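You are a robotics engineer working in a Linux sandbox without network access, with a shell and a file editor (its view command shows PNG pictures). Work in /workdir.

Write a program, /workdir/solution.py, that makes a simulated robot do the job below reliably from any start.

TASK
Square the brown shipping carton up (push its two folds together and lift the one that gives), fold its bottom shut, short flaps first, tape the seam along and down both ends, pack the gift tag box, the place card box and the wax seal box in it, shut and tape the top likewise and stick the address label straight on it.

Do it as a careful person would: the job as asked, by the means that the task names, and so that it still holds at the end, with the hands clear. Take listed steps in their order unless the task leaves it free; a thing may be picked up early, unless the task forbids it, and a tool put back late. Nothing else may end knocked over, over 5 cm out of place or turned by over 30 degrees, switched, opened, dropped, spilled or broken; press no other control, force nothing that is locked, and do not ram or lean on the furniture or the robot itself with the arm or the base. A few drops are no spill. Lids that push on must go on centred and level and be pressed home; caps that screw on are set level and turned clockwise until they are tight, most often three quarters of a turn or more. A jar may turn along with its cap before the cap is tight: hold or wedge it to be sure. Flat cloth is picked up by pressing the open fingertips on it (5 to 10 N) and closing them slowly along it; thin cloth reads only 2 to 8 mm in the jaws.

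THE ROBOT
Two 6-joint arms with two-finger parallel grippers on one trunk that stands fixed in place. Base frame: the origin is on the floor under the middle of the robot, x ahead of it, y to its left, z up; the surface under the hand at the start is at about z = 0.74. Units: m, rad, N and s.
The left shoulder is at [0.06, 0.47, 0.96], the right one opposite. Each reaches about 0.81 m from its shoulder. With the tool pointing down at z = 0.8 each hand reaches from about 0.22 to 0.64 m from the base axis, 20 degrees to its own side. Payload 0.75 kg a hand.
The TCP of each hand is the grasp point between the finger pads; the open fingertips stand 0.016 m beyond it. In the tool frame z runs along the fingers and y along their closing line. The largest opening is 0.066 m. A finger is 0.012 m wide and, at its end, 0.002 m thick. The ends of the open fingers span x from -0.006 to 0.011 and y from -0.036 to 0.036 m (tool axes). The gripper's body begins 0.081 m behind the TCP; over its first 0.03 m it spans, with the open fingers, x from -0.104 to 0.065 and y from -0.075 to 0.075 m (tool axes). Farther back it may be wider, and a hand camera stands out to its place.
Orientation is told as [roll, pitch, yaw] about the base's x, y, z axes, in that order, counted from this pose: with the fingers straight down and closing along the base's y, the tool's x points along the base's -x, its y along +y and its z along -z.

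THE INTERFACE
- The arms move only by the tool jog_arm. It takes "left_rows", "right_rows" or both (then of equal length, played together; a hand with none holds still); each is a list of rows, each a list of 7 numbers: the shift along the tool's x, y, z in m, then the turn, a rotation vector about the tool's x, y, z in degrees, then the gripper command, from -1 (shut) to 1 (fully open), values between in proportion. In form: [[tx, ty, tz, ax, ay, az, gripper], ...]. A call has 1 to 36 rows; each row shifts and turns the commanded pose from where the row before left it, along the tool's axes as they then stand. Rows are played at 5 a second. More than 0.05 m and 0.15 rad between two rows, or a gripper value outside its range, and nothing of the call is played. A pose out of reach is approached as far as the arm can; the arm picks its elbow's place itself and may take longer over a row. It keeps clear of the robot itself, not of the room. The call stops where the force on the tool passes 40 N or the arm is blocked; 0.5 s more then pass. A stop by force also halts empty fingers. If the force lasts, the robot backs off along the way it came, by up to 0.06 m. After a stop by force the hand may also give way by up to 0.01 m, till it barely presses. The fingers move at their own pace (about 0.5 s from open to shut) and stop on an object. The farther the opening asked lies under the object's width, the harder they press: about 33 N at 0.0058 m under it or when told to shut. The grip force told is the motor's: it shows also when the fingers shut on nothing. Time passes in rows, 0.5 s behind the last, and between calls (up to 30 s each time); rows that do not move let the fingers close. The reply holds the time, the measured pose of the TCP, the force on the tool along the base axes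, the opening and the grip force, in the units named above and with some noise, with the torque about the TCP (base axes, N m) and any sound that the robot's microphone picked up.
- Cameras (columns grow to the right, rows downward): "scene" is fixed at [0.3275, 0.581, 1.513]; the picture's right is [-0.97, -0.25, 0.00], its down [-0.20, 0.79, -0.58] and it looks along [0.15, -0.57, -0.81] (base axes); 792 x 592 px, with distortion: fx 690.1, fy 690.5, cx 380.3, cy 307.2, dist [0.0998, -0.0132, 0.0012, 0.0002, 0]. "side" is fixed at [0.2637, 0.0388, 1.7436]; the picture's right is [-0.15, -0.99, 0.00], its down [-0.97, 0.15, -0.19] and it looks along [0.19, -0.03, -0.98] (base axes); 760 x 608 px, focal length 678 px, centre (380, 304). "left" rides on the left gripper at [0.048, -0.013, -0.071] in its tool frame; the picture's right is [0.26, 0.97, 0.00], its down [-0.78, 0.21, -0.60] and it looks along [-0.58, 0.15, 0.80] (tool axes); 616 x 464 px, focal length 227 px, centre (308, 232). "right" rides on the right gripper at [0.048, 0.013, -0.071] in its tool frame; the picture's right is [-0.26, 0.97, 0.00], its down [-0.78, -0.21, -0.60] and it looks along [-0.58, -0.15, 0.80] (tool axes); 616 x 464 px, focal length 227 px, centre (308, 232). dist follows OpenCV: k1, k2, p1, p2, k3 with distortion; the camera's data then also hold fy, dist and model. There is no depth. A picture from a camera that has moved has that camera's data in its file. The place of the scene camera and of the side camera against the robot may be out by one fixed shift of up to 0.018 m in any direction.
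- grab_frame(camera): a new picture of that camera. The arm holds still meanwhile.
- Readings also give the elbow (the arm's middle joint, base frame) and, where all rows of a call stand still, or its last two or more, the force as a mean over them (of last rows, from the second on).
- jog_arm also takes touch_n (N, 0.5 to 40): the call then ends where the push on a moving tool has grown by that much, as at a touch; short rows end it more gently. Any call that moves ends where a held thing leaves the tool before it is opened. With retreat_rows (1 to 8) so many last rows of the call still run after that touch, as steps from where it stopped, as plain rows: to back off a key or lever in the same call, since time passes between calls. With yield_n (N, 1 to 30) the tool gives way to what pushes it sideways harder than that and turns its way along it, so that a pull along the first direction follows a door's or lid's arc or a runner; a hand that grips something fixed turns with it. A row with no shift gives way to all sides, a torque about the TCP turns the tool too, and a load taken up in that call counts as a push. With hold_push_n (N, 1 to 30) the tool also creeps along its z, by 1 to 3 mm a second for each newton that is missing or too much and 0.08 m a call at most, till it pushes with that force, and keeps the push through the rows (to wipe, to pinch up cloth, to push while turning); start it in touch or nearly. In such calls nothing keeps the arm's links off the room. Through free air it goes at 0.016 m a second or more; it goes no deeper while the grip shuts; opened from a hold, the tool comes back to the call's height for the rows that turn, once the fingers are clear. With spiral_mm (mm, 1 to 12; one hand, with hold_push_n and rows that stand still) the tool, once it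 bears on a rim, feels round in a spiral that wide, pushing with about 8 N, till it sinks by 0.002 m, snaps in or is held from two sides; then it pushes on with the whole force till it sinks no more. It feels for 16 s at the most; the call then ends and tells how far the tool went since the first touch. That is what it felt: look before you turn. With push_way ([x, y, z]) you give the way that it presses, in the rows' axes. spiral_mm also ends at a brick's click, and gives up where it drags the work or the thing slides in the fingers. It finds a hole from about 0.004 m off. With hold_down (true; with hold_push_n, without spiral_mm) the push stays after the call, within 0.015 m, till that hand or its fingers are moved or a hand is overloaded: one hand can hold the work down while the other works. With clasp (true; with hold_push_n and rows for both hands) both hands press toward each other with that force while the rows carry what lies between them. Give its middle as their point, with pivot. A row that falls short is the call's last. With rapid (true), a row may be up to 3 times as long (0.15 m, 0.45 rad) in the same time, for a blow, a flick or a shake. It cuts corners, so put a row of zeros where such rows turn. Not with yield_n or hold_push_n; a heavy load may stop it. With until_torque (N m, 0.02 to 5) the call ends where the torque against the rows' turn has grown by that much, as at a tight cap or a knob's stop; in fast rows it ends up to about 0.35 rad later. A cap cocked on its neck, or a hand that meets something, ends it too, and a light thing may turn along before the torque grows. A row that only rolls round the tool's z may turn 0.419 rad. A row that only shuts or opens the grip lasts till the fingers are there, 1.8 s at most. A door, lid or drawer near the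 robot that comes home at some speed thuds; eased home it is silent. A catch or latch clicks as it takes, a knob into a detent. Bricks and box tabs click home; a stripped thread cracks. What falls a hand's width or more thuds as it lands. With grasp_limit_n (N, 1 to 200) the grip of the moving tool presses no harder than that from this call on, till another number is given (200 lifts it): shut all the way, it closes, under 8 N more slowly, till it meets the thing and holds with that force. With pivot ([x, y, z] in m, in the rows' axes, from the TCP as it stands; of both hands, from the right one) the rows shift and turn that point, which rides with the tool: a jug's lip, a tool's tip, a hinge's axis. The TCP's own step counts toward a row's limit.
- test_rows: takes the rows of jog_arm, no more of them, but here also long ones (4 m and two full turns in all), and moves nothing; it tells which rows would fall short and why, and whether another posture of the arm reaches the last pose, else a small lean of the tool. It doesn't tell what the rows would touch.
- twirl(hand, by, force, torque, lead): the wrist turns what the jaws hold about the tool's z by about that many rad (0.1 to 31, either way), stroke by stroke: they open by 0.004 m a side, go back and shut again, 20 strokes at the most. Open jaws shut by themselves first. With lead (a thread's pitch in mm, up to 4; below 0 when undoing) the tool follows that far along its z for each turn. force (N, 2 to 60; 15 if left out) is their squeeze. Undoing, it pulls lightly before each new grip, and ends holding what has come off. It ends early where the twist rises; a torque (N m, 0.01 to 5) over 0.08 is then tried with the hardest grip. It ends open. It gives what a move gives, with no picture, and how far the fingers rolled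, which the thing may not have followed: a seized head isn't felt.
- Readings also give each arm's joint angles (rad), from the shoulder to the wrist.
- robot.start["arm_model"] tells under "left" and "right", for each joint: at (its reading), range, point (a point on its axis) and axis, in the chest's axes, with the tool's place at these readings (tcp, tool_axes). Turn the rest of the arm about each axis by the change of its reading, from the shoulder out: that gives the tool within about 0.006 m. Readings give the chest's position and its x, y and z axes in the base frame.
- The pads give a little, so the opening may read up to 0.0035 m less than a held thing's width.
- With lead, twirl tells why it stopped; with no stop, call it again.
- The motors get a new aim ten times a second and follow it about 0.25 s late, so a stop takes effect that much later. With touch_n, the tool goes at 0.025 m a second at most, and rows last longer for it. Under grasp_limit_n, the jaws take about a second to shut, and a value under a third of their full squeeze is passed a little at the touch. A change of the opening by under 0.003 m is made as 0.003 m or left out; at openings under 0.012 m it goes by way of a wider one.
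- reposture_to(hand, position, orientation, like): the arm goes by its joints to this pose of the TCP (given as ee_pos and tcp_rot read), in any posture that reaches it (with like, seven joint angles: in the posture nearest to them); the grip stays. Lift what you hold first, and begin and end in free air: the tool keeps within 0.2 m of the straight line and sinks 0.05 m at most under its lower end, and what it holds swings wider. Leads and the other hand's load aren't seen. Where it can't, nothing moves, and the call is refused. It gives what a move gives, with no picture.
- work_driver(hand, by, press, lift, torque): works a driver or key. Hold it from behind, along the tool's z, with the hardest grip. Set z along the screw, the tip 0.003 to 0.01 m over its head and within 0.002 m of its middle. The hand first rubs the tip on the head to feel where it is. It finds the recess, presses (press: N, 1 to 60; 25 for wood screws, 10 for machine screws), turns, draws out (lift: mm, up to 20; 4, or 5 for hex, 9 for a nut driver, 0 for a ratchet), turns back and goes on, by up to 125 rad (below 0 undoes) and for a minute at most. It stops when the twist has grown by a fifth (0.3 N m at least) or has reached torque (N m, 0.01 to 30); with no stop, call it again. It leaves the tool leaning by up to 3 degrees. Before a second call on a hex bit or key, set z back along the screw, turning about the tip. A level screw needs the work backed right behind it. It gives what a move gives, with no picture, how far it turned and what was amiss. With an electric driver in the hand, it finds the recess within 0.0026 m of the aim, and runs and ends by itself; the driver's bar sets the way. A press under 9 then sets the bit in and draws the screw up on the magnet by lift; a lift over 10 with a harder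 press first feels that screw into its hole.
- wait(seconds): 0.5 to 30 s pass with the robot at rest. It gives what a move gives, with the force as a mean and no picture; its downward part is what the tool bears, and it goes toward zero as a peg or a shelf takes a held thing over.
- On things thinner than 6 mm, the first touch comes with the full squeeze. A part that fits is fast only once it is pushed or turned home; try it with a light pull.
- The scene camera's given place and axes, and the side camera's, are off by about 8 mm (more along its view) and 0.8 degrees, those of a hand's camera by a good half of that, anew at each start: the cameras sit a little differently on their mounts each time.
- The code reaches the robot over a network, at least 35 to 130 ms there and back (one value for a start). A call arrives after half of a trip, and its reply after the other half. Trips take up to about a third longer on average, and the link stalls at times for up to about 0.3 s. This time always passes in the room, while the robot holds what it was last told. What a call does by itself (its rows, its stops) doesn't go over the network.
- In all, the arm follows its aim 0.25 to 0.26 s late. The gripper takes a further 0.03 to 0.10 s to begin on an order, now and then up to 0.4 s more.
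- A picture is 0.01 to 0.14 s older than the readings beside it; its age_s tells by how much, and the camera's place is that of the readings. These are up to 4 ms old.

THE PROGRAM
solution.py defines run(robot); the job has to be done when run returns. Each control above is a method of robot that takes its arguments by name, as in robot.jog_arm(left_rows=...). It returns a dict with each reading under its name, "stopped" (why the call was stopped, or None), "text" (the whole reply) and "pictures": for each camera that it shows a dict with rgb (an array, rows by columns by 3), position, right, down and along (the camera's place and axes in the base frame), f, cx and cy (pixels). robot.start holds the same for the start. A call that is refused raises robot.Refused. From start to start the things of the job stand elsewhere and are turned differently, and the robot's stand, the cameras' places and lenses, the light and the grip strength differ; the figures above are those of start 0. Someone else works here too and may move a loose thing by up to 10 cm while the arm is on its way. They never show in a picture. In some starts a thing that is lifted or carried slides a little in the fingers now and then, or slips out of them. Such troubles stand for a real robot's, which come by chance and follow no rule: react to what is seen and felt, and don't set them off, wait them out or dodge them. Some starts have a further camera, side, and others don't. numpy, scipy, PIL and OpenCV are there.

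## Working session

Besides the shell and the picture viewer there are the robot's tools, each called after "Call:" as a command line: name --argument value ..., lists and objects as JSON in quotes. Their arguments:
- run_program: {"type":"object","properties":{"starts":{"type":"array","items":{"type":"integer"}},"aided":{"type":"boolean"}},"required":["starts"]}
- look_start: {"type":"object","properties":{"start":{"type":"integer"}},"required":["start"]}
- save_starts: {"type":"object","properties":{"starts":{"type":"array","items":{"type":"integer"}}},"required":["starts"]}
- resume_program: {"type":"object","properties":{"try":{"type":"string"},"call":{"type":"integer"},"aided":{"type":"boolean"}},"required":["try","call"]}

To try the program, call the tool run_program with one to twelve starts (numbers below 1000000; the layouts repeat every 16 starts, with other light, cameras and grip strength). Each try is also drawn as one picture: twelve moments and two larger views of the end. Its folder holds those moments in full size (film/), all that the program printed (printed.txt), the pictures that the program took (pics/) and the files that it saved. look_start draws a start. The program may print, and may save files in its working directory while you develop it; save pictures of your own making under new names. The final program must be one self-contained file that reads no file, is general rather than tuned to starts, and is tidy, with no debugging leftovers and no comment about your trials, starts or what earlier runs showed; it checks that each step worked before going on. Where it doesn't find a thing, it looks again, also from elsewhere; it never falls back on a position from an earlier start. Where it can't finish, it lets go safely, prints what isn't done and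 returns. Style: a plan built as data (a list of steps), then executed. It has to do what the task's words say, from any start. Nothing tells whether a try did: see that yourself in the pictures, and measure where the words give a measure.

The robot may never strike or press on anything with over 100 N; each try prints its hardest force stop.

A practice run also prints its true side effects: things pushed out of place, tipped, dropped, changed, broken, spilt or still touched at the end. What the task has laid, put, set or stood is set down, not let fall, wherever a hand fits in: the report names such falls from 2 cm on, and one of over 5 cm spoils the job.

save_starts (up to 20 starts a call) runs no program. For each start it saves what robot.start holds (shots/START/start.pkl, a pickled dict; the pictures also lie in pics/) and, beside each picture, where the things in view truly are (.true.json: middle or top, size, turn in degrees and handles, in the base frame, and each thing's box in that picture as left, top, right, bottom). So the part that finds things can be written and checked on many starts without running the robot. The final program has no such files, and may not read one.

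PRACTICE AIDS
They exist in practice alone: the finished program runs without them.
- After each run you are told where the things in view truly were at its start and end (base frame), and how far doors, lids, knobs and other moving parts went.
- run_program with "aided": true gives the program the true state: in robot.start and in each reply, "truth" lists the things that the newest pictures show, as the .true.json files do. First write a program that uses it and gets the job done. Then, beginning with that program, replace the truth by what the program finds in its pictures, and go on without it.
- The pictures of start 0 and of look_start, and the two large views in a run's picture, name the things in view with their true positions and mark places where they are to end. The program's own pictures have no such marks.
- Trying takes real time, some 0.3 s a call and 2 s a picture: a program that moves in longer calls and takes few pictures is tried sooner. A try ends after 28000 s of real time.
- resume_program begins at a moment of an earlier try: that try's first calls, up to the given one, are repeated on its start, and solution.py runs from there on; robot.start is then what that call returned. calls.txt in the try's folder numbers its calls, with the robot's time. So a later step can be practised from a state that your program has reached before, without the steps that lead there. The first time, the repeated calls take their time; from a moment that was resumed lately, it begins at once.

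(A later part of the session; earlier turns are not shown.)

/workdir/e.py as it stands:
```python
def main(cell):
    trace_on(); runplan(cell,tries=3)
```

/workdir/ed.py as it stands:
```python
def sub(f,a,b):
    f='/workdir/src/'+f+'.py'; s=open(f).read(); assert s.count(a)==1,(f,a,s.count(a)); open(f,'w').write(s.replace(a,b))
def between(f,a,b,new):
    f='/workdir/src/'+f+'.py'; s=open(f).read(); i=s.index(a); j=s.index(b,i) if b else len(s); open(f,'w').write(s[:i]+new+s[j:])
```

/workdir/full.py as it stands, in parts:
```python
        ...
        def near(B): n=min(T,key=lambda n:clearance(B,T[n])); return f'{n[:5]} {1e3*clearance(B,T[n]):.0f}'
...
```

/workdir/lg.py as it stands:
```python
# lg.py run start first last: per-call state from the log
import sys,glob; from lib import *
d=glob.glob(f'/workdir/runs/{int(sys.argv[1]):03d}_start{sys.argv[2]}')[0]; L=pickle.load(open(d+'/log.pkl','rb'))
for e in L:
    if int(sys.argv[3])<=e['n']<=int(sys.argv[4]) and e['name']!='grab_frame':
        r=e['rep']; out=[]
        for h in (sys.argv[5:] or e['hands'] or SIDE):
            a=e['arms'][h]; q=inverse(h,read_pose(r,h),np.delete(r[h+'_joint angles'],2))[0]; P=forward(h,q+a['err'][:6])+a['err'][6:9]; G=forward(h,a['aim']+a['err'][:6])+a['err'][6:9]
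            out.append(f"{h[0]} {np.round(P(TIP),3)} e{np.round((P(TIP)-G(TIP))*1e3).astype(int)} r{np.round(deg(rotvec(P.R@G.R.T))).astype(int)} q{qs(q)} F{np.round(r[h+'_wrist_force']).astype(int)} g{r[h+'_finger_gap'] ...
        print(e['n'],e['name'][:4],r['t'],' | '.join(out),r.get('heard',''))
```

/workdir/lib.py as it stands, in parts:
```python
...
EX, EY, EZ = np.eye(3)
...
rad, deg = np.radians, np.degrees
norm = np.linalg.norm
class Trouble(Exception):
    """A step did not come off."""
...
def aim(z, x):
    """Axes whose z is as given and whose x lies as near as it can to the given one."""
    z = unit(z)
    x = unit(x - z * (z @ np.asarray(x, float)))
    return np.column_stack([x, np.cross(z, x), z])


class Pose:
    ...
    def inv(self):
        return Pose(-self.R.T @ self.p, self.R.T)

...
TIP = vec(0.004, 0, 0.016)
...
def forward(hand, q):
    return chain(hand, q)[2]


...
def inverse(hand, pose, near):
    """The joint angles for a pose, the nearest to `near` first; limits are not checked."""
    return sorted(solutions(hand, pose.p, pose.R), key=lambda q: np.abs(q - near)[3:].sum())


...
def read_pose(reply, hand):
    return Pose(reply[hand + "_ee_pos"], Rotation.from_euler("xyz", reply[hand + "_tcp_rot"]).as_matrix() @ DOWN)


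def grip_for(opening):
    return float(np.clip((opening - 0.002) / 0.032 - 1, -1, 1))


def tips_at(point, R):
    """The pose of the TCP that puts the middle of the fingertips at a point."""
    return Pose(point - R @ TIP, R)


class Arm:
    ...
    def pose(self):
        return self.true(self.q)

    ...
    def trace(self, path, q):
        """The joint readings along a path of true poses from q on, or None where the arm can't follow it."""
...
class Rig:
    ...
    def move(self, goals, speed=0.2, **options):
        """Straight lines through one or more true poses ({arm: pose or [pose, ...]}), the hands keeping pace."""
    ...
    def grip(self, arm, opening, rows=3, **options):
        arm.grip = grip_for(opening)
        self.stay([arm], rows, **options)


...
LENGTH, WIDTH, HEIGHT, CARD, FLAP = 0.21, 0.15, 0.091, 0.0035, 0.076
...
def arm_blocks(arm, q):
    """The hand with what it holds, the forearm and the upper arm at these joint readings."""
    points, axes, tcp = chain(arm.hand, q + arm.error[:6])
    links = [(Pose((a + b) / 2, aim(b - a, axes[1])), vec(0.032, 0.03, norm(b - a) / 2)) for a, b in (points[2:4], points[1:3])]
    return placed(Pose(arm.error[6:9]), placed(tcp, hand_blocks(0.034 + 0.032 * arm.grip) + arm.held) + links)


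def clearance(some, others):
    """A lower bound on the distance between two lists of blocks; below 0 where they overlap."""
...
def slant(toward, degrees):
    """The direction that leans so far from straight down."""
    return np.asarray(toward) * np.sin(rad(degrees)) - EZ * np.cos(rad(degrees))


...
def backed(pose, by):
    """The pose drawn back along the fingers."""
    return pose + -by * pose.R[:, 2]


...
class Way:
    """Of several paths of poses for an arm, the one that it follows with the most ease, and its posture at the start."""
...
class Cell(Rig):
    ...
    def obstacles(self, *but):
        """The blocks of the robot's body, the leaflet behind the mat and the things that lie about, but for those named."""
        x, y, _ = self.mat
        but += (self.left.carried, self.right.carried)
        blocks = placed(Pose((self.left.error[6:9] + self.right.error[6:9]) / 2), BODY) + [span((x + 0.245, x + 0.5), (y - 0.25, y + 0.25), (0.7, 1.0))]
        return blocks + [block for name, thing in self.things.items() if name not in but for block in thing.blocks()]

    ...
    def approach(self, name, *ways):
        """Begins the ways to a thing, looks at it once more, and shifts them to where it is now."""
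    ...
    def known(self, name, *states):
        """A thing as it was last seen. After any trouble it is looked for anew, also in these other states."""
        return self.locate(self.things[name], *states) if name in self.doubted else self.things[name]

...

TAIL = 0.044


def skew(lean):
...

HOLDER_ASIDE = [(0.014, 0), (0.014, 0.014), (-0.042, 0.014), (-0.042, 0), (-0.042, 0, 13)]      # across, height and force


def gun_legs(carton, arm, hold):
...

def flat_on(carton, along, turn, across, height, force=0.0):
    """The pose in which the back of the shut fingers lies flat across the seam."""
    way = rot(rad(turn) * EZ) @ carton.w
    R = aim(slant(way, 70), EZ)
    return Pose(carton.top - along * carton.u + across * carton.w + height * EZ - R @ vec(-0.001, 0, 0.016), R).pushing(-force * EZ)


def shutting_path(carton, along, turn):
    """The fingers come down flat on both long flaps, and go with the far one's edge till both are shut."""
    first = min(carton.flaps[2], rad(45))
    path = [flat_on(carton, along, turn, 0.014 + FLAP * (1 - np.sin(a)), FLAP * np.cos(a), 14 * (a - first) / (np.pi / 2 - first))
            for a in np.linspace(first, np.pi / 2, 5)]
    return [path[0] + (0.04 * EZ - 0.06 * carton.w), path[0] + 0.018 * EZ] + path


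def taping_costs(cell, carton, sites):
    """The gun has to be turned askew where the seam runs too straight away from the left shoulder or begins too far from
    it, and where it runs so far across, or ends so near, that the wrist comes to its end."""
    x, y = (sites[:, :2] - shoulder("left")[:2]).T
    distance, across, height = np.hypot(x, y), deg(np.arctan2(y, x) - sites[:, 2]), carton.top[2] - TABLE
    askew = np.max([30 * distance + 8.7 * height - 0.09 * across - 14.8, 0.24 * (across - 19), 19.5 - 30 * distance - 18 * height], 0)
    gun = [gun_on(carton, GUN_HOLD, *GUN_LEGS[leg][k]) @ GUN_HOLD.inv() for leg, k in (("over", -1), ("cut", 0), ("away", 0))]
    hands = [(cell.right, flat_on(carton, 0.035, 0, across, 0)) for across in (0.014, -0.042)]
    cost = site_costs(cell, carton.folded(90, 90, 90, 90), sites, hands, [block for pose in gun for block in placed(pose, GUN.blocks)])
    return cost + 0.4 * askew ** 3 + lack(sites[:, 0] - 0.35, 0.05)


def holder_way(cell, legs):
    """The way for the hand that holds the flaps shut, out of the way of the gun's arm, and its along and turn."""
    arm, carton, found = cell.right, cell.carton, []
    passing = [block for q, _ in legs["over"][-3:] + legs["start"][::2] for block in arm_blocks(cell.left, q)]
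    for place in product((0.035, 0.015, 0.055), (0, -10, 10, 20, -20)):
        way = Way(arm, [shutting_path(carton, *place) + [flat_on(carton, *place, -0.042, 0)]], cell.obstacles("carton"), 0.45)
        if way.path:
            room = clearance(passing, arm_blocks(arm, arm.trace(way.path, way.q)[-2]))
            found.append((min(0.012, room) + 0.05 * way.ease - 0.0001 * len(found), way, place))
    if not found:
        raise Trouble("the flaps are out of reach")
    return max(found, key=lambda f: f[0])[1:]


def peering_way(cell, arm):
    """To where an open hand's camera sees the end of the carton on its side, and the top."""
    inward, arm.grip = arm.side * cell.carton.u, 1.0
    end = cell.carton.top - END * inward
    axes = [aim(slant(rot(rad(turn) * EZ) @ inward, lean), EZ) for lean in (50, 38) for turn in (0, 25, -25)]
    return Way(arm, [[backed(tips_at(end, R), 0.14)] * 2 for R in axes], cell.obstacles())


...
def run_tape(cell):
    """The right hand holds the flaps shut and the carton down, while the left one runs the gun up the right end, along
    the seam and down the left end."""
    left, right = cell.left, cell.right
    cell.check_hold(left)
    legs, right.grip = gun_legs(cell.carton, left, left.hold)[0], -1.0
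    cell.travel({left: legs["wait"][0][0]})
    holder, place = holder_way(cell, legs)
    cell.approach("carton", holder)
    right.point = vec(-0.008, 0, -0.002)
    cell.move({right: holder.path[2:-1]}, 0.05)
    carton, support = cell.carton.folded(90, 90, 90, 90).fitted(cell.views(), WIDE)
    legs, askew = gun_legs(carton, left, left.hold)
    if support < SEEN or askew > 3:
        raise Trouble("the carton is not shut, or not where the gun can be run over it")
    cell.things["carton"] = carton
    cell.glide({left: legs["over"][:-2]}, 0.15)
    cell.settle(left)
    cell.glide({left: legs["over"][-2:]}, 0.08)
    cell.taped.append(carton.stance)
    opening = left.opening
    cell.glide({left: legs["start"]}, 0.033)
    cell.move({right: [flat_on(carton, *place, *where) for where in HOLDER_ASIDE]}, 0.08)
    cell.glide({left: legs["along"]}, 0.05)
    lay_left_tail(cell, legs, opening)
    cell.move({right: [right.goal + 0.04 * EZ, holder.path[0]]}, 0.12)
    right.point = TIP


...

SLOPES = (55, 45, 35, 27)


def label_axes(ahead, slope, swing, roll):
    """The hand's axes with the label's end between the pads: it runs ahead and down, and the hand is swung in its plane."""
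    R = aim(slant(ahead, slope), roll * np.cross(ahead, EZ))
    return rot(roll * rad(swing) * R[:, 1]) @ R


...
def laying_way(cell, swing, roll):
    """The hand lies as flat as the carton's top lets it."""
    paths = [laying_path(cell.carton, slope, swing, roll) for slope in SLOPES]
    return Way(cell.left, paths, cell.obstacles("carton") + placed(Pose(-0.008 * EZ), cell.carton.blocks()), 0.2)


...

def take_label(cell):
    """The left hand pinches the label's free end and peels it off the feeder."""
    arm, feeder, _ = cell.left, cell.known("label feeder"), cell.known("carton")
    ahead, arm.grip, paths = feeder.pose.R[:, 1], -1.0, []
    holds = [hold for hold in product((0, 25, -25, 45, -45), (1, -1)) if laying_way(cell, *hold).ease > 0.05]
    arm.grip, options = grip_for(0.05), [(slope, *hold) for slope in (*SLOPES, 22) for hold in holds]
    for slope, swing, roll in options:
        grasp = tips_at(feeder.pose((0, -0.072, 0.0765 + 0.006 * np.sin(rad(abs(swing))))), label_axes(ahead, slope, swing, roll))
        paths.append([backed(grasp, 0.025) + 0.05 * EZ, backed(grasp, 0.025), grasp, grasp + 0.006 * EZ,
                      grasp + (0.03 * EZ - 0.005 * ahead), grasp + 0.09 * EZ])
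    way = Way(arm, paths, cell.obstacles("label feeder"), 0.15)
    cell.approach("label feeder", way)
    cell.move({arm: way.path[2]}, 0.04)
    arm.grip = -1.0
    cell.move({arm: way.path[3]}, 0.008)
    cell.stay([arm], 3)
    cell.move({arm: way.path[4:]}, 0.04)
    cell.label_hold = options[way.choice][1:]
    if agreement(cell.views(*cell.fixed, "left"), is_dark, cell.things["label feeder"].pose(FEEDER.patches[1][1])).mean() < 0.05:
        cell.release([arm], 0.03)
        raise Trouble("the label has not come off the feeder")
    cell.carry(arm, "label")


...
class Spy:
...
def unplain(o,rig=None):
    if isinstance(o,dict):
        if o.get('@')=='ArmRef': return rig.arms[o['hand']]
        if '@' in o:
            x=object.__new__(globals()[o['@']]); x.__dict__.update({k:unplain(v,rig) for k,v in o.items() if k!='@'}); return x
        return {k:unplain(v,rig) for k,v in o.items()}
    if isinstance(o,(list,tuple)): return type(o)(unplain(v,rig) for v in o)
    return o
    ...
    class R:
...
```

View /workdir/shots.png

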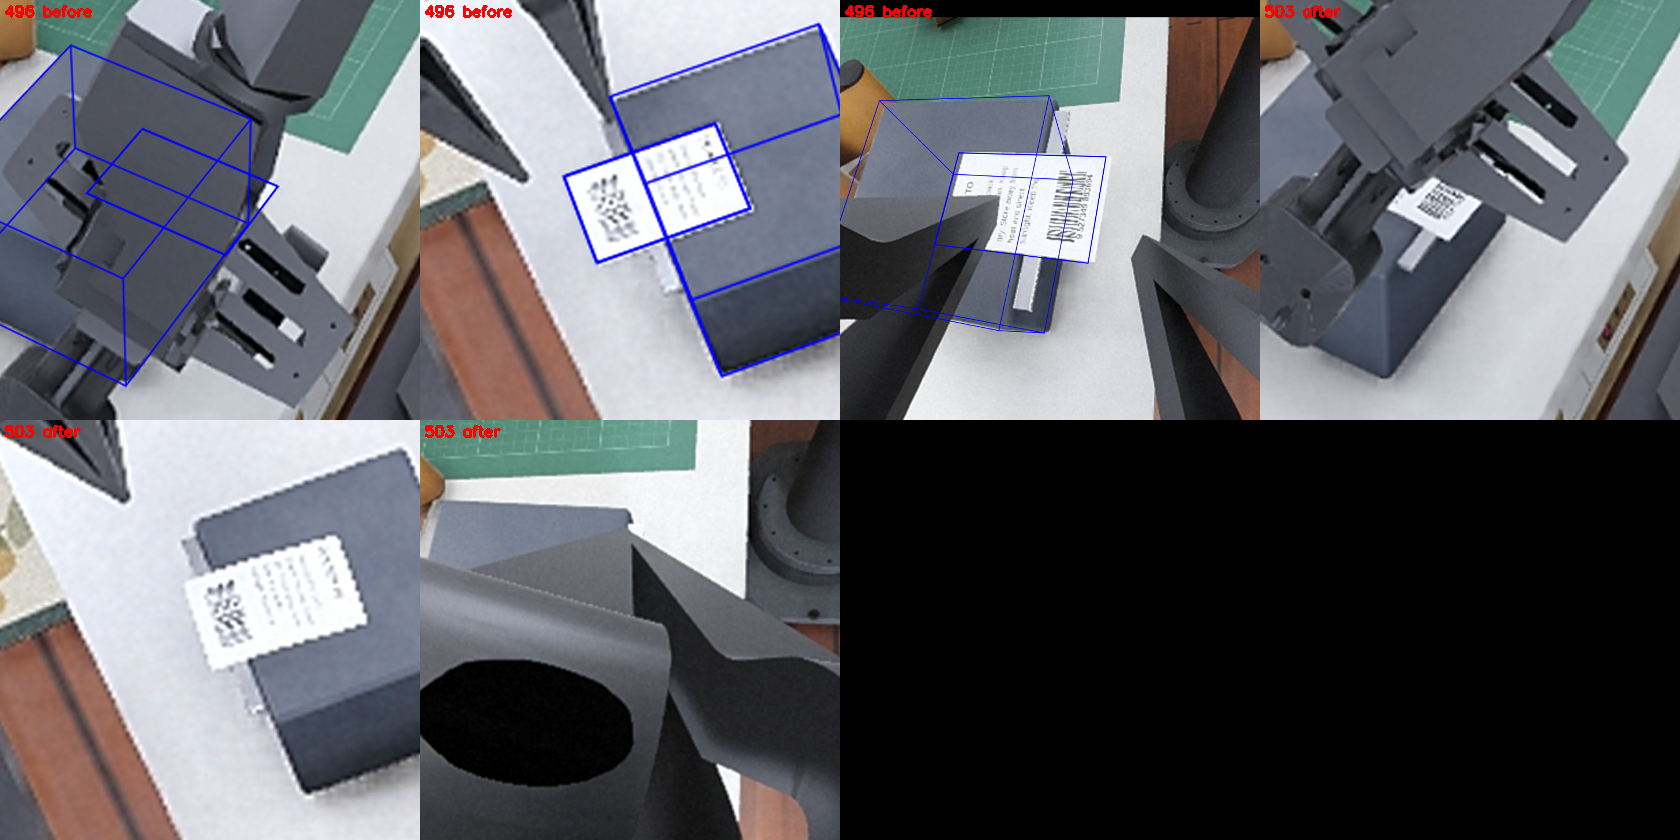

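```bash
cd /workdir; cat > lb.py <<'EOF'
from lib import *
import glob,sys
for d in sorted(glob.glob('runs/0[789]*_start*')+glob.glob('runs/1*_start*')):
    if int(d[5:8])<int(sys.argv[1]): continue
    try: L=pickle.load(open(d+'/log.pkl','rb'))
    except Exception: continue
    for k,e in enumerate(L[:-6]):
        s=e.get('state')
        if not s or 'label feeder' not in s['rig'].get('things',{}) or e['name']!='jog_arm' or not k or not L[k-1].get('state'): continue
        if s['arms']['left']['grip']==-1 and L[k-1]['state']['arms']['left']['grip']>-1:
            f=unplain(s['rig']['things']['label feeder'])
            def P(e):
                a=e['arms']['left']; r=e['rep']; q=inverse('left',read_pose(r,'left'),np.delete(r['left_joint angles'],2))[0]
                return f.pose.inv()@(forward('left',q+a['err'][:6])+a['err'][6:9]), f.pose.inv()@(forward('left',a['aim']+a['err'][:6])+a['err'][6:9])
            p,g=P(L[k-1])
            if norm(p(TIP)-(0,-0.07,0.08))>0.03: continue
            p2,g2=P(e); y=p.R[:,1]*np.sign(p.R[2,1])
            lab=[t for e2 in L[k+2:k+6] for t in e2['rep'].get('truth',[]) if t['name']=='address label']
            print(d[5:],e['n'],'feeder',np.round(f.pose.p[:2],2),round(deg(f.x[2])),'tip',np.round(p(TIP)*1e3),'z',np.round(p.R[:,2],2),'slope',round(deg(np.arcsin(y[2]))),'e',np.round((p2(TIP)-g2(TIP))*1e3),'label z',lab[-1]['centre'][2] if lab else None)
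EOF
python3 lb.py 70
```

```text
Traceback (most recent call last):
  File "/workdir/lb.py", line 15, in <module>
    p,g=P(L[k-1])
        ~^^^^^^^^
  File "/workdir/lb.py", line 13, in P
    a=e['arms']['left']; r=e['rep']; q=inverse('left',read_pose(r,'left'),np.delete(r['left_joint angles'],2))[0]
                                                      ~~~~~~~~~^^^^^^^^^^
  File "/workdir/lib.py", line 352, in read_pose
    return Pose(reply[hand + "_ee_pos"], Rotation.from_euler("xyz", reply[hand + "_tcp_rot"]).as_matrix() @ DOWN)
                ~~~~~^^^^^^^^^^^^^^^^^^
KeyError: 'left_ee_pos'
```

```bash
cd /workdir; sed -i "s/if s\['arms'\]\['left'\]\['grip'\]==-1 and/if 'left_ee_pos' in L[k-1]['rep'] and 'left_ee_pos' in e['rep'] and s['arms']['left']['grip']==-1 and/" lb.py; python3 lb.py 70
```

```text
072_start3 457 feeder [0.38 0.34] -80 tip [  2. -73.  75.] z [ 0.    0.58 -0.82] slope 35 e [5. 5. 6.] label z 1.023
073_start15 481 feeder [0.43 0.26] -103 tip [  0. -72.  75.] z [ 0.    0.82 -0.58] slope 55 e [-0.  2.  2.] label z 0.892
081_start25 669 feeder [0.37 0.25] -100 tip [  0. -72.  76.] z [ 0.01  0.58 -0.82] slope 35 e [1. 5. 6.] label z 0.885
082_start41 589 feeder [0.37 0.24] -100 tip [  1. -72.  75.] z [ 0.    0.57 -0.82] slope 35 e [2. 5. 5.] label z 0.884
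082_start46 652 feeder [0.41 0.26] -107 tip [  2. -73.  75.] z [-0.    0.57 -0.82] slope 35 e [3. 6. 5.] label z 0.886
082_start47 605 feeder [0.41 0.26] -103 tip [  1. -72.  76.] z [ 0.    0.82 -0.58] slope 55 e [1. 3. 2.] label z 0.895
085_start12 41 feeder [0.33 0.38] -108 tip [  2. -72.  77.] z [ 0.71  0.32 -0.63] slope 27 e [2. 4. 9.] label z 0.879
085_start4 43 feeder [0.35 0.43] -95 tip [  1. -71.  72.] z [ 0.7   0.27 -0.66] slope 22 e [ 1.  1. -0.] label z 0.889
086_start106 537 feeder [0.38 0.3 ] -94 tip [  3. -71.  76.] z [ 0.    0.58 -0.82] slope 35 e [4. 5. 6.] label z 0.919
086_start106 579 feeder [0.38 0.3 ] -94 tip [  2. -70.  77.] z [ 0.01  0.58 -0.82] slope 35 e [3. 4. 4.] label z 0.835
086_start106 621 feeder [0.38 0.3 ] -94 tip [  2. -71.  76.] z [ 0.    0.57 -0.82] slope 35 e [3. 3. 3.] label z 0.835
086_start98 460 feeder [0.47 0.33] -79 tip [  1. -72.  76.] z [-0.    0.82 -0.57] slope 55 e [1. 3. 3.] label z 0.874
093_start100 498 feeder [0.37 0.42] -95 tip [  0. -74.  81.] z [ 0.71  0.27 -0.66] slope 22 e [ 4. -5.  1.] label z 0.816
093_start100 523 feeder [0.37 0.41] -94 tip [ -2. -73.  81.] z [-0.7   0.27 -0.66] slope 22 e [-2. -3.  2.] label z 0.816
093_start100 548 feeder [0.37 0.41] -94 tip [ -0. -72.  82.] z [-0.71  0.27 -0.65] slope 22 e [-1. -1.  2.] label z 0.816
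093_start101 576 feeder [0.33 0.36] -73 tip [ -2. -73.  74.] z [-0.    0.45 -0.89] slope 27 e [-2.  6.  8.] label z 0.881
093_start107 482 feeder [0.46 0.29] -60 tip [ -0. -72.  76.] z [-0.    0.82 -0.57] slope 55 e [ 1. -1.  4.] label z 0.896
093_start109 564 feeder [0.43 0.33] -67 tip [  0. -72.  77.] z [-0.01  0.71 -0.7 ] slope 45 e [-1.  2.  3.] label z 0.899
093_start38 539 feeder [0.35 0.26] -119 tip [ -0. -74.  77.] z [ 0.71  0.58 -0.41] slope 55 e [ 1. -2.  1.] label z 0.896
```

```bash
cd /workdir; cat > t_ed.py <<'EOF'
from ed import *
between('m_label','def take_label','    cell.label_hold =','''def peeling_path(feeder, slope, swing, roll):
    """The lower finger comes under the label's free end and bends it up. It stays there while the jaws close by steps;
    then the hand peels the label off."""
    ahead = feeder.pose.R[:, 1]
    R, along, across = label_axes(ahead, slope, swing, roll), slant(ahead, slope), slant(ahead, slope + 90)
    under = tips_at(feeder.pose((0, -0.083, 0.0755)) + 0.012 * along + (JAWS[0] / 2 - 0.01) * across, R)
    bent = tips_at(feeder.pose((0, -0.058, 0.0755)) - 0.014 * along, R)
    return ([backed(under, 0.025) + 0.05 * EZ, backed(under, 0.025), under, under + 0.008 * across]
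            + [bent + (opening - JAWS[-1]) / 2 * across for opening in JAWS] + [bent + (0.022 * EZ - 0.008 * ahead), bent + 0.08 * EZ])


def take_label(cell):
    """The left hand pinches the label's free end and peels it off the feeder."""
    arm, feeder, _ = cell.left, cell.known("label feeder"), cell.known("carton")
    arm.grip = -1.0
    holds = [hold for hold in product((0, 25, -25, 45, -45), (1, -1)) if laying_way(cell, *hold).ease > 0.05]
    arm.grip, options = grip_for(JAWS[0]), [(slope, *hold) for slope in (*SLOPES, 22) for hold in holds]
    way = Way(arm, [peeling_path(feeder, *option) for option in options], cell.obstacles("label feeder"), 0.15)
    cell.approach("label feeder", way)
    cell.move({arm: way.path[2:4]}, 0.04)
    for pose, opening in zip(way.path[4:], JAWS):
        arm.grip = grip_for(opening)
        cell.move({arm: pose}, 0.04)
    cell.grip(arm, 0)
    cell.move({arm: way.path[-2:]}, 0.04)
''')
sub('m_label','SLOPES = (55, 45, 35, 27)\n','SLOPES = (55, 45, 35, 27)\nJAWS = (0.058, 0.046, 0.034, 0.022)\n')
sub('l_tape','''
HOLDER_ASIDE = [(0.014, 0), (0.014, 0.014), (-0.042, 0.014), (-0.042, 0), (-0.042, 0, 13)]      # across, height and force
''','')
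sub('l_tape','def flat_on(carton, along, turn, across, height, force=0.0):','def flat_on(carton, along, turn, across, height, force=0.0, lean=70):')
sub('l_tape','R = aim(slant(way, 70), EZ)','R = aim(slant(way, lean), EZ)')
between('l_tape','def holder_way','def peering_way','''def holder_way(cell, legs):
    """The way for the hand that holds the flaps shut, out of the way of the gun's arm; its along and turn; and how it
    leans when it has stepped aside, where the robot's body is near."""
    arm, carton, leans, found = cell.right, cell.carton, (70, 59), []
    passing = [block for q, _ in legs["over"][-3:] + legs["start"][::2] for block in arm_blocks(cell.left, q)]
    for place in product((0.035, 0.015, 0.055), (0, -10, 10, 20, -20)):
        paths = [shutting_path(carton, *place) + [flat_on(carton, *place, ASIDE, -0.03, 0, lean)] for lean in leans]
        way = Way(arm, paths, cell.obstacles("carton"), 0.45)
        if way.path:
            room = clearance(passing, arm_blocks(arm, arm.trace(way.path, way.q)[-2]))
            found.append((min(0.012, room) + 0.05 * way.ease - 0.0001 * len(found), way, place, leans[way.choice]))
    if not found:
        raise Trouble("the flaps are out of reach")
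    return max(found, key=lambda f: f[0])[1:]


''')
sub('l_tape','holder, place = holder_way','holder, place, lean = holder_way')
sub('l_tape','''    cell.move({right: [flat_on(carton, *place, *where) for where in HOLDER_ASIDE]}, 0.08)
''','''    aside = [(ACROSS, 0), (ACROSS, 0.014), (ASIDE, 0.014, 0, lean), (ASIDE, 0, 0, lean), (ASIDE, 0, 13, lean)]
    cell.move({right: [flat_on(carton, *place, *where) for where in aside]}, 0.08)
''')
sub('l_tape','TAIL = 0.044\n','TAIL = 0.044\nACROSS, ASIDE = 0.014, -0.042                           # where the holding fingers end: across the seam, and beside the gun\n')
sub('l_tape','turn, 0.014 + FLAP','turn, ACROSS + FLAP')
sub('l_tape','for across in (0.014, -0.042)]','for across in (ACROSS, ASIDE)]')
EOF
python3 t_ed.py; ./mk e.py; cat gn.py; sed -n '/\[187\]/,/\[229\]/p' runs/093_start101/out.txt | cut -c1-140; python3 gn.py 93 101 193 212
```

```text
# gn.py run start a b: true roller place against the true carton
import sys,glob; from lib import *
run,st,a,b=map(int,sys.argv[1:5])
d=glob.glob(f'/workdir/runs/{run:03d}_start{st}')[0]; L=pickle.load(open(d+'/log.pkl','rb')); C=None
for e in L:
    T={short(t['name']):t for t in e['rep'].get('truth',[])}
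    C=T.get('C',C); g=T.get('red_tape_gun')
    if a<=e['n']<=b and g and e['name']=='jog_arm' and 'left' in e['hands']:
        c=restore(None,(run,e['n'],st)) if 0 else None
        S=e['state']; hold=unplain(S['arms']['left']['hold']); K=unplain(S['rig']['things'])['carton']; r=e['rep']; A=e['arms']['left']
        q=inverse('left',read_pose(r,'left'),np.delete(r['left_joint angles'],2))[0]; P=(forward('left',q+A['err'][:6])+A['err'][6:9])@hold.inv()
        R=rot(rad(C['yaw'])*EZ); u,w=R[:,0],R[:,1]; off=vec(*C['centre'])*(1,1,0); mid=min((off+k*0.077*w for k in (1,-1)),key=lambda m:norm(m[:2]-K.x[:2]))+K.top[2]*EZ
        an=lambda v: deg(np.arctan2(v[2],-v@u)); h=vec(*g['handles'][0])-g['centre']; dl=an(h)-an(P.R@vec(-0.0934,-0.0173,0))
        roller=vec(*g['centre'])+P.R@rot(-rad(dl)*EZ)@vec(0.1375,-0.0505,0)
        print(e['n'],'lean',round(an(-P.R[:,0])),'+',round(dl,1),'roller read',np.round(K.level.R.T@(P(ROLLER)-K.top)*1e3).astype(int),'true',np.round(R.T@(roller-mid)*1e3).astype(int),'axis',np.round(deg(R.T@P.R[:,2]))[::2],'C',C['centre'][:2],C['yaw'],r.get('heard',''))
[187]   gun_legs askew 1.0
[191]   >> ['heard: rip, rip, rip']
[192]   >> ['heard: rip']
[194]   >> ['heard: rip, rip, rip']
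[207]   >> ['heard: snap']
[212]   check_hold [-0.0918 -0.0276  0.0044] [  0.  -16.3   0. ] gap 0.0228 s=0.52
[228]   spot upturned [0.3834 0.0527] [-76.4  89.4  89.8  89.9  90.   89.9] s=0.78 d=[ 2. -4.]
[228]   tape_shares [1. 1. 0.] tails [40, 0]
[228] TROUBLE the tape does not run along the seam and down both ends @tape_seam:2095
[235]   spot upturned [0.3837 0.053 ] [-76.3  89.4  89.7  90.   89.9  90. ] s=0.76 d=[0. 0.]
[240]   spot tape gun [0.5215 0.4065 0.767 ] -96.2 s=0.75 d=[-5. -2.]
[247]   spot tape gun [0.521  0.4057 0.7679] -96.6 s=0.68 d=[-1. -1.]
[256]   check_hold [-0.0792 -0.0276  0.0017] [0.  2.2 0. ] gap 0.0219 s=0.56
[256]   gun_legs askew 1.2
[264]   spot upturned [0.3837 0.0525] [-76.5  89.6  89.7  89.9  89.8  89.9] s=0.78 d=[ 0. -0.]
[269]   gun_legs askew 1.2
[273]   >> ['heard: rip, rip, rip']
[274]   >> ['heard: rip']
[276]   >> ['heard: rip, rip, rip']
[278]   >> ['heard: rip']
[279]   >> ['heard: rip']
[286]   >> ['heard: snap']
[291]   check_hold [-0.0825 -0.0276  0.0017] [0.  1.8 0. ] gap 0.0234 s=0.51
[305]   spot upturned [0.383  0.0519] [-76.2  89.2  89.9  89.9  90.3  89.9] s=0.79 d=[-1. -1.]
[305]   tape_shares [1. 1. 1.] tails [60, 60]
--- 8 tip the carton over [call 305 t=460.9]
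[305]   best_site [0.523 0.08 ] -90 gain 109.9
[315]   spot upturned [0.3832 0.0516] [-76.3  89.4  89.5  89.9  90.1  89.9] s=0.78 d=[ 0. -0.]
[327]   spot tipped [0.5275 0.0796] [-90.   90.7   2.9   0.6  -0.3   1.7] s=0.83 d=[ 4. -0.]
--- 9 stand it upright [call 327 t=495.6]
[327]   best_site [ 0.369 -0.004] -90 gain 363.6
[334]   spot tipped [0.5274 0.0787] [-90.   91.    0.4   0.9   0.3   1.6] s=0.83 d=[-0. -1.]
[344]   spot upright [ 0.367  -0.0043] [-89.8  90.5   1.3  -0.7   0.8   1.9] s=0.84 d=[-2. -0.]
--- 10 pack the gift tag box [call 344 t=520.9]
[349]   spot gift tag box [ 0.3789 -0.2697  0.7646] -17.3 s=0.83 d=[ 0. -1.]
[356]   spot gift tag box [ 0.3794 -0.2698  0.7638] -17.2 s=0.87 d=[ 1. -0.]
[364]   check_hold [0.0001 0.0152 0.016 ] [-2.7  0.1 -0.4] gap 0.049 s=0.77
[371]   spot upright [ 0.3668 -0.0044] [-89.8  89.8   1.3   1.6   1.   -0.4] s=0.73 d=[-0. -0.]
[377]   seen_inside True
--- 11 pack the place card box [call 378 t=554.0]
[383]   spot place card box [ 0.5147 -0.3219  0.7638] -17.2 s=0.83 d=[-0. -0.]
[390]   spot place card box [ 0.515  -0.3219  0.7628] -17.3 s=0.91 d=[ 0. -0.]
[398]   check_hold [-0.0013  0.0223  0.02  ] [ 3.4  0.1 -0.9] gap 0.0536 s=0.67
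[405]   spot upright [ 0.3668 -0.0043] [-89.9  89.7   1.4   0.5   1.6  -0.5] s=0.76 d=[0. 0.]
[411]   seen_inside True
--- 12 pack the wax seal box [call 412 t=586.3]
[417]   spot wax seal box [ 0.4236 -0.3719  0.7674] -16.9 s=0.86 d=[-0.  0.]
[424]   spot wax seal box [ 0.4246 -0.3715  0.7657] -16.6 s=0.81 d=[1. 0.]
[432]   check_hold [0.0009 0.0018 0.0183] [ 0.2  0.1 -0.5] gap 0.0439 s=0.72
[439]   spot upright [ 0.367  -0.0041] [-89.8  89.8   1.4   0.3   1.   -0.1] s=0.74 d=[0. 0.]
[445]   seen_inside True
--- 13 fold the top's short flaps [call 446 t=618.9]
[455]   spot upright [ 0.367  -0.0044] [-89.8  90.7   1.2  -0.4   0.9   1.4] s=0.85 d=[ 0. -0.]
[465]   spot upright [ 0.3652 -0.0046] [-90.   90.6  -0.3  52.1   0.1  48.9] s=0.80 d=[-2. -0.]
--- 14 fold the top's long flaps [call 465 t=641.6]
[472]   spot upright [ 0.365  -0.0046] [-89.8  90.5  -0.2  55.7  -0.6  50.5] s=0.78 d=[-0. -0.]
[491]   best_site [0.439 0.052] -70 gain 70.6
[499]   spot upright [0.4389 0.0497] [-72.2  90.8  42.9  88.   41.4  88. ] s=0.82 d=[-0. -2.]
--- 15 tape the top [call 499 t=704.8]
[499]   best_site [0.439 0.052] -70 gain 0.4
[506]   spot tape gun [0.5253 0.4052 0.7678] -92.4 s=0.71 d=[-0.  1.]
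[515]   check_hold [-0.0803 -0.0276  0.0033] [0.  1.2 0. ] gap 0.0219 s=0.52
[515]   gun_legs askew 1.2
[523]   spot upright [0.4389 0.0496] [-72.2  90.6  42.5  88.   41.6  87.9] s=0.80 d=[-0. -0.]
[528]   gun_legs askew 1.2
[532]   >> ['heard: rip, rip, rip']
[533]   >> ['heard: rip']
[535]   >> ['heard: rip, rip, rip']
[537]   >> ['heard: rip']
[538]   >> ['heard: rip']
[539]   >> ['heard: rip']
[542]   >> ['heard: snap']
[548]   check_hold [-0.0829 -0.0276  0.0031] [0.  1.6 0. ] gap 0.023 s=0.49
[562]   spot upright [0.4381 0.0481] [-71.8  90.5  89.9  89.9  90.3  90. ] s=0.79 d=[-1. -0.]
[562]   tape_shares [1. 1. 1.] tails [80, 80]
--- 16 take the address label [call 562 t=813.3]
[567]   spot label feeder [0.327  0.3597 0.7387] -73.1 s=0.75 d=[-0. -0.]
[574]   spot label feeder [0.3267 0.3585 0.7401] -73.2 s=0.84 d=[-0. -1.]
--- 17 stick the label on [call 581 t=832.3]
[590]   spot upright [0.4384 0.0477] [-71.9  90.8  89.8  89.9  90.2  90. ] s=0.83 d=[ 0. -0.]
--- 18 see that the label lies straight [call 598 t=862.5]
[605]   spot upright [0.437  0.0517] [-72.2  90.9  89.8  89.9  90.   90. ] s=0.77 d=[-1.  4.]
[605]   label [1. 5. 1.] 0.2 0.94
--- end [call 605 t=870.9]
194 lean 49 + -1.3 roller read [-102    1   16] true [-95   0  15] axis [ 1. -0.] C [0.32, 0.026] -74.0 rip, rip, rip
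195 lean 14 + 3.2 roller read [-132   -6  -14] true [-128   -7  -26] axis [ 6. 20.] C [0.32, 0.026] -74.0 
196 lean 14 + 10.2 roller read [-122   -6  -17] true [-131   -2  -47] axis [ 5. 19.] C [0.32, 0.026] -74.0 
197 lean 14 + 9.6 roller read [-120   -2  -20] true [-130    0  -49] axis [ 6. 17.] C [0.32, 0.026] -75.0 
198 lean 15 + 9.9 roller read [-118    0  -22] true [-129    0  -52] axis [ 6. 17.] C [0.322, 0.025] -75.0 
199 lean 15 + 10.9 roller read [-113    0  -22] true [-129   -4  -54] axis [ 8. 18.] C [0.324, 0.024] -76.0 
200 lean 14 + 12.8 roller read [-107   -2  -16] true [-129   -4  -53] axis [ 7. 18.] C [0.324, 0.024] -76.0 
201 lean 28 + 6.9 roller read [-115   -7  -32] true [-129    2  -53] axis [3. 3.] C [0.324, 0.024] -76.0 
202 lean 34 + 6.1 roller read [-111  -11  -31] true [-125    0  -48] axis [1. 1.] C [0.324, 0.024] -76.0 
203 lean 40 + 6.3 roller read [-110   -9  -31] true [-126    1  -48] axis [1. 1.] C [0.324, 0.024] -76.0 
204 lean 44 + 6.1 roller read [-108  -10  -29] true [-125    1  -44] axis [2. 1.] C [0.324, 0.024] -76.0 
205 lean 49 + 6.3 roller read [-108   -9  -29] true [-127    1  -44] axis [1. 1.] C [0.324, 0.024] -76.0 
206 lean 54 + 5.4 roller read [-110   -8  -30] true [-127    3  -42] axis [ 0. -0.] C [0.324, 0.024] -76.0 
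207 lean 41 + 5.9 roller read [-128   -1  110] true [-144   10   95] axis [ 3. -1.] C [0.324, 0.024] -76.0 snap
209 lean 23 + 9.9 roller read [ 23 109 113] true [ -3 118  88] axis [29.  0.] C [0.321, 0.023] -76.0 
```

```bash
cd /workdir; python3 lg.py 93 101 194 201 left; python3 gn.py 93 101 276 283; python3 lg.py 93 101 276 283 left; echo; python3 gn.py 93 104 327 343;  python3 lg.py 93 104 330 338 left; for s in 100 101 103 104 106 107 109 110 38 97 99; do python3 - <<EOF
import pickle
L=pickle.load(open('runs/093_start$s/log.pkl','rb'))
print($s,max(e['rep'].get('left_grip_force',0) for e in L),end='; ')
EOF
done
```

```text
194 jog_ 283.5 l [0.339 0.246 1.08 ] e[0 2 2] r[-1  0  0] q[ 62 -24 129 -61  47 -47] F[ 3 -6  4] g21.9 rip, rip, rip
195 jog_ 288.1 l [0.31  0.347 0.963] e[-3 -1 -6] r[ 1  1 -1] q[  41  -39  165 -117   20   43] F[-1 -1  0] g21.9 
196 jog_ 289.1 l [0.316 0.337 0.96 ] e[-3  1 -8] r[ 1  1 -1] q[  42  -34  165 -129   23   54] F[-6 10 -2] g23.0 
197 jog_ 289.8 l [0.319 0.335 0.959] e[-2  3 -8] r[ 3  0 -1] q[  42  -32  165 -132   25   56] F[-7 11 -1] g23.0 
198 jog_ 290.6 l [0.322 0.333 0.957] e[-2  6 -9] r[3 0 0] q[  42  -31  164 -132   26   57] F[-6 13 -2] g23.0 
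199 jog_ 291.4 l [0.322 0.328 0.958] e[-2  7 -9] r[2 1 0] q[  44  -30  163 -128   27   54] F[-6 15 -3] g23.0 
200 jog_ 293.9 l [0.323 0.323 0.962] e[-2  4 -7] r[2 1 0] q[  45  -30  162 -125   26   52] F[0 6 3] g23.0 
201 jog_ 296.5 l [0.32  0.305 0.988] e[-3 -3 -6] r[ 0  1 -1] q[  52  -31  159 -112   31   21] F[-3  5 -7] g22.8 
276 lean 50 + -0.4 roller read [-103    3   14] true [-102    1   15] axis [ 1. -1.] C [0.323, 0.024] -76.0 rip, rip, rip
277 lean 14 + 0.1 roller read [-130    3   -9] true [-130    1  -10] axis [ 8. 18.] C [0.323, 0.024] -76.0 
278 lean 14 + 3.0 roller read [-122    5  -14] true [-124    0  -23] axis [ 6. 16.] C [0.323, 0.024] -76.0 rip
279 lean 14 + 7.8 roller read [-116    0  -21] true [-126   -6  -42] axis [ 5. 16.] C [0.323, 0.024] -76.0 rip
280 lean 27 + 7.5 roller read [-111    0  -18] true [-125    0  -37] axis [1. 2.] C [0.323, 0.024] -76.0 
281 lean 34 + 7.4 roller read [-109   -2  -25] true [-125   -2  -42] axis [-0.  0.] C [0.323, 0.024] -76.0 
282 lean 40 + 6.9 roller read [-107   -4  -25] true [-123   -3  -38] axis [-1. -0.] C [0.323, 0.024] -76.0 
283 lean 45 + 7.2 roller read [-107   -5  -26] true [-125   -3  -38] axis [-0.  0.] C [0.323, 0.024] -76.0 
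276 jog_ 411.5 l [0.352 0.241 1.079] e[2 0 2] r[0 0 0] q[ 60 -23 128 -63  44 -49] F[ 3 -7  3] g21.9 rip, rip, rip
277 jog_ 416.1 l [0.329 0.344 0.969] e[ 3 -1 -1] r[1 0 0] q[  38  -34  163 -128   21   51] F[0 1 2] g21.9 
278 jog_ 417.1 l [0.336 0.335 0.964] e[ 3  2 -3] r[ 2 -1  0] q[  38  -29  163 -140   24   62] F[-7 10 -1] g22.2 rip
279 jog_ 419.4 l [0.335 0.33  0.956] e[ 2 -2 -1] r[ 2 -1 -1] q[  39  -26  163 -145   27   67] F[0 5 4] g23.4 rip
280 jog_ 422.2 l [0.337 0.301 0.999] e[ 1 -5  5] r[-1 -1  0] q[  49  -29  157 -120   30   26] F[ 2 -2 -9] g23.4 
281 jog_ 423.4 l [0.338 0.285 1.009] e[ 0 -6  1] r[-1  0  0] q[  52  -28  152 -105   30    5] F[-5  5 -6] g23.4 
282 jog_ 424.5 l [0.341 0.27  1.021] e[ 0 -7  1] r[-1  0  0] q[ 55 -27 146 -90  31 -14] F[-4  6 -7] g23.4 
283 jog_ 425.5 l [0.343 0.258 1.03 ] e[-1 -7  1] r[-1  0  0] q[ 57 -24 140 -78  35 -28] F[-2  8 -6] g23.4 

327 lean 72 + 0.8 roller read [64 -1 11] true [62 -1 16] axis [-1.  0.] C [0.295, 0.006] -76.0 rip, rip, rip, rip
328 lean 74 + 0.7 roller read [52 -1 11] true [50  0 16] axis [-1.  0.] C [0.295, 0.006] -76.0 rip
330 lean 51 + 0.2 roller read [-105   -1   11] true [-106   -5   16] axis [-0. -0.] C [0.298, 0.007] -76.0 rip, rip, rip
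331 lean 14 + 0.1 roller read [-129    0   -5] true [-131   -6   -2] axis [ 7. 19.] C [0.298, 0.007] -76.0 
332 lean 14 + 0.7 roller read [-120   10   -5] true [-128   -3   -5] axis [ 7. 17.] C [0.301, 0.005] -77.0 
333 lean 14 + 2.9 roller read [-115    7   -8] true [-126   -8  -13] axis [ 6. 16.] C [0.301, 0.005] -77.0 
334 lean 14 + 4.8 roller read [-112    7  -11] true [-126  -10  -22] axis [ 6. 16.] C [0.301, 0.005] -77.0 
335 lean 15 + 6.9 roller read [-108    8  -12] true [-125  -11  -27] axis [ 7. 16.] C [0.301, 0.005] -77.0 
336 lean 15 + 9.0 roller read [-102    3   -9] true [-124  -20  -30] axis [ 6. 16.] C [0.301, 0.005] -77.0 
337 lean 28 + 11.2 roller read [-112   -2  -22] true [-145  -17  -44] axis [2. 2.] C [0.301, 0.005] -77.0 
338 lean 34 + 11.5 roller read [-107   -5  -23] true [-143  -19  -42] axis [1. 0.] C [0.301, 0.005] -77.0 
339 lean 40 + 11.4 roller read [-106   -5  -22] true [-144  -19  -37] axis [0. 0.] C [0.301, 0.005] -77.0 
340 lean 45 + 11.3 roller read [-104   -6  -22] true [-142  -19  -34] axis [1. 0.] C [0.301, 0.005] -77.0 
341 lean 50 + 8.8 roller read [-104   -6  -22] true [-135  -17  -28] axis [1. 0.] C [0.301, 0.005] -77.0 
342 lean 54 + 8.1 roller read [-104   -7  -22] true [-133  -16  -27] axis [-1. -1.] C [0.301, 0.005] -77.0 
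343 lean 42 + 6.7 roller read [-127    0  119] true [-150   -7  111] axis [ 2. -2.] C [0.301, 0.005] -77.0 snap
330 jog_ 546.5 l [0.328 0.21  1.079] e[ 0 -2  1] r[1 0 0] q[ 68 -22 126 -62  48 -54] F[ 3 -9 -1] g22.0 rip, rip, rip
331 jog_ 550.9 l [0.309 0.314 0.972] e[ 1 -3  3] r[1 0 0] q[  50  -39  163 -112   21   32] F[ 0 -2 -1] g22.0 
332 jog_ 551.9 l [0.318 0.307 0.971] e[5 2 4] r[ 2 -1  1] q[  50  -34  163 -123   24   43] F[-6 14 -1] g22.1 
333 jog_ 552.7 l [0.319 0.301 0.969] e[4 1 3] r[ 2 -1  1] q[  50  -32  163 -128   25   47] F[-5 12 -1] g22.8 
334 jog_ 553.5 l [0.32  0.298 0.968] e[3 2 2] r[ 3 -1  0] q[  51  -31  163 -128   26   47] F[-4 13 -3] g23.2 
335 jog_ 554.3 l [0.321 0.294 0.968] e[4 3 1] r[ 3 -1  0] q[  52  -30  162 -125   27   45] F[-4 14 -4] g23.9 
336 jog_ 556.9 l [0.32  0.288 0.97 ] e[ 2 -1  1] r[ 3 -1  0] q[  53  -29  161 -123   27   44] F[0 6 2] g25.0 
337 jog_ 559.4 l [0.314 0.272 0.998] e[-2 -5  4] r[0 0 0] q[  61  -31  157 -108   32   11] F[-2  7 -5] g25.0 
338 jog_ 560.6 l [0.315 0.253 1.012] e[-3 -8  4] r[-1  0  0] q[ 64 -29 151 -96  34  -6] F[-1  7 -6] g25.0 
100 33.9; 101 22.8; 103 20.7; 104 24.7; 106 22.5; 107 33.9; 109 21.8; 110 33.6; 38 21.5; 97 33.7; 99 27.6; 
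```

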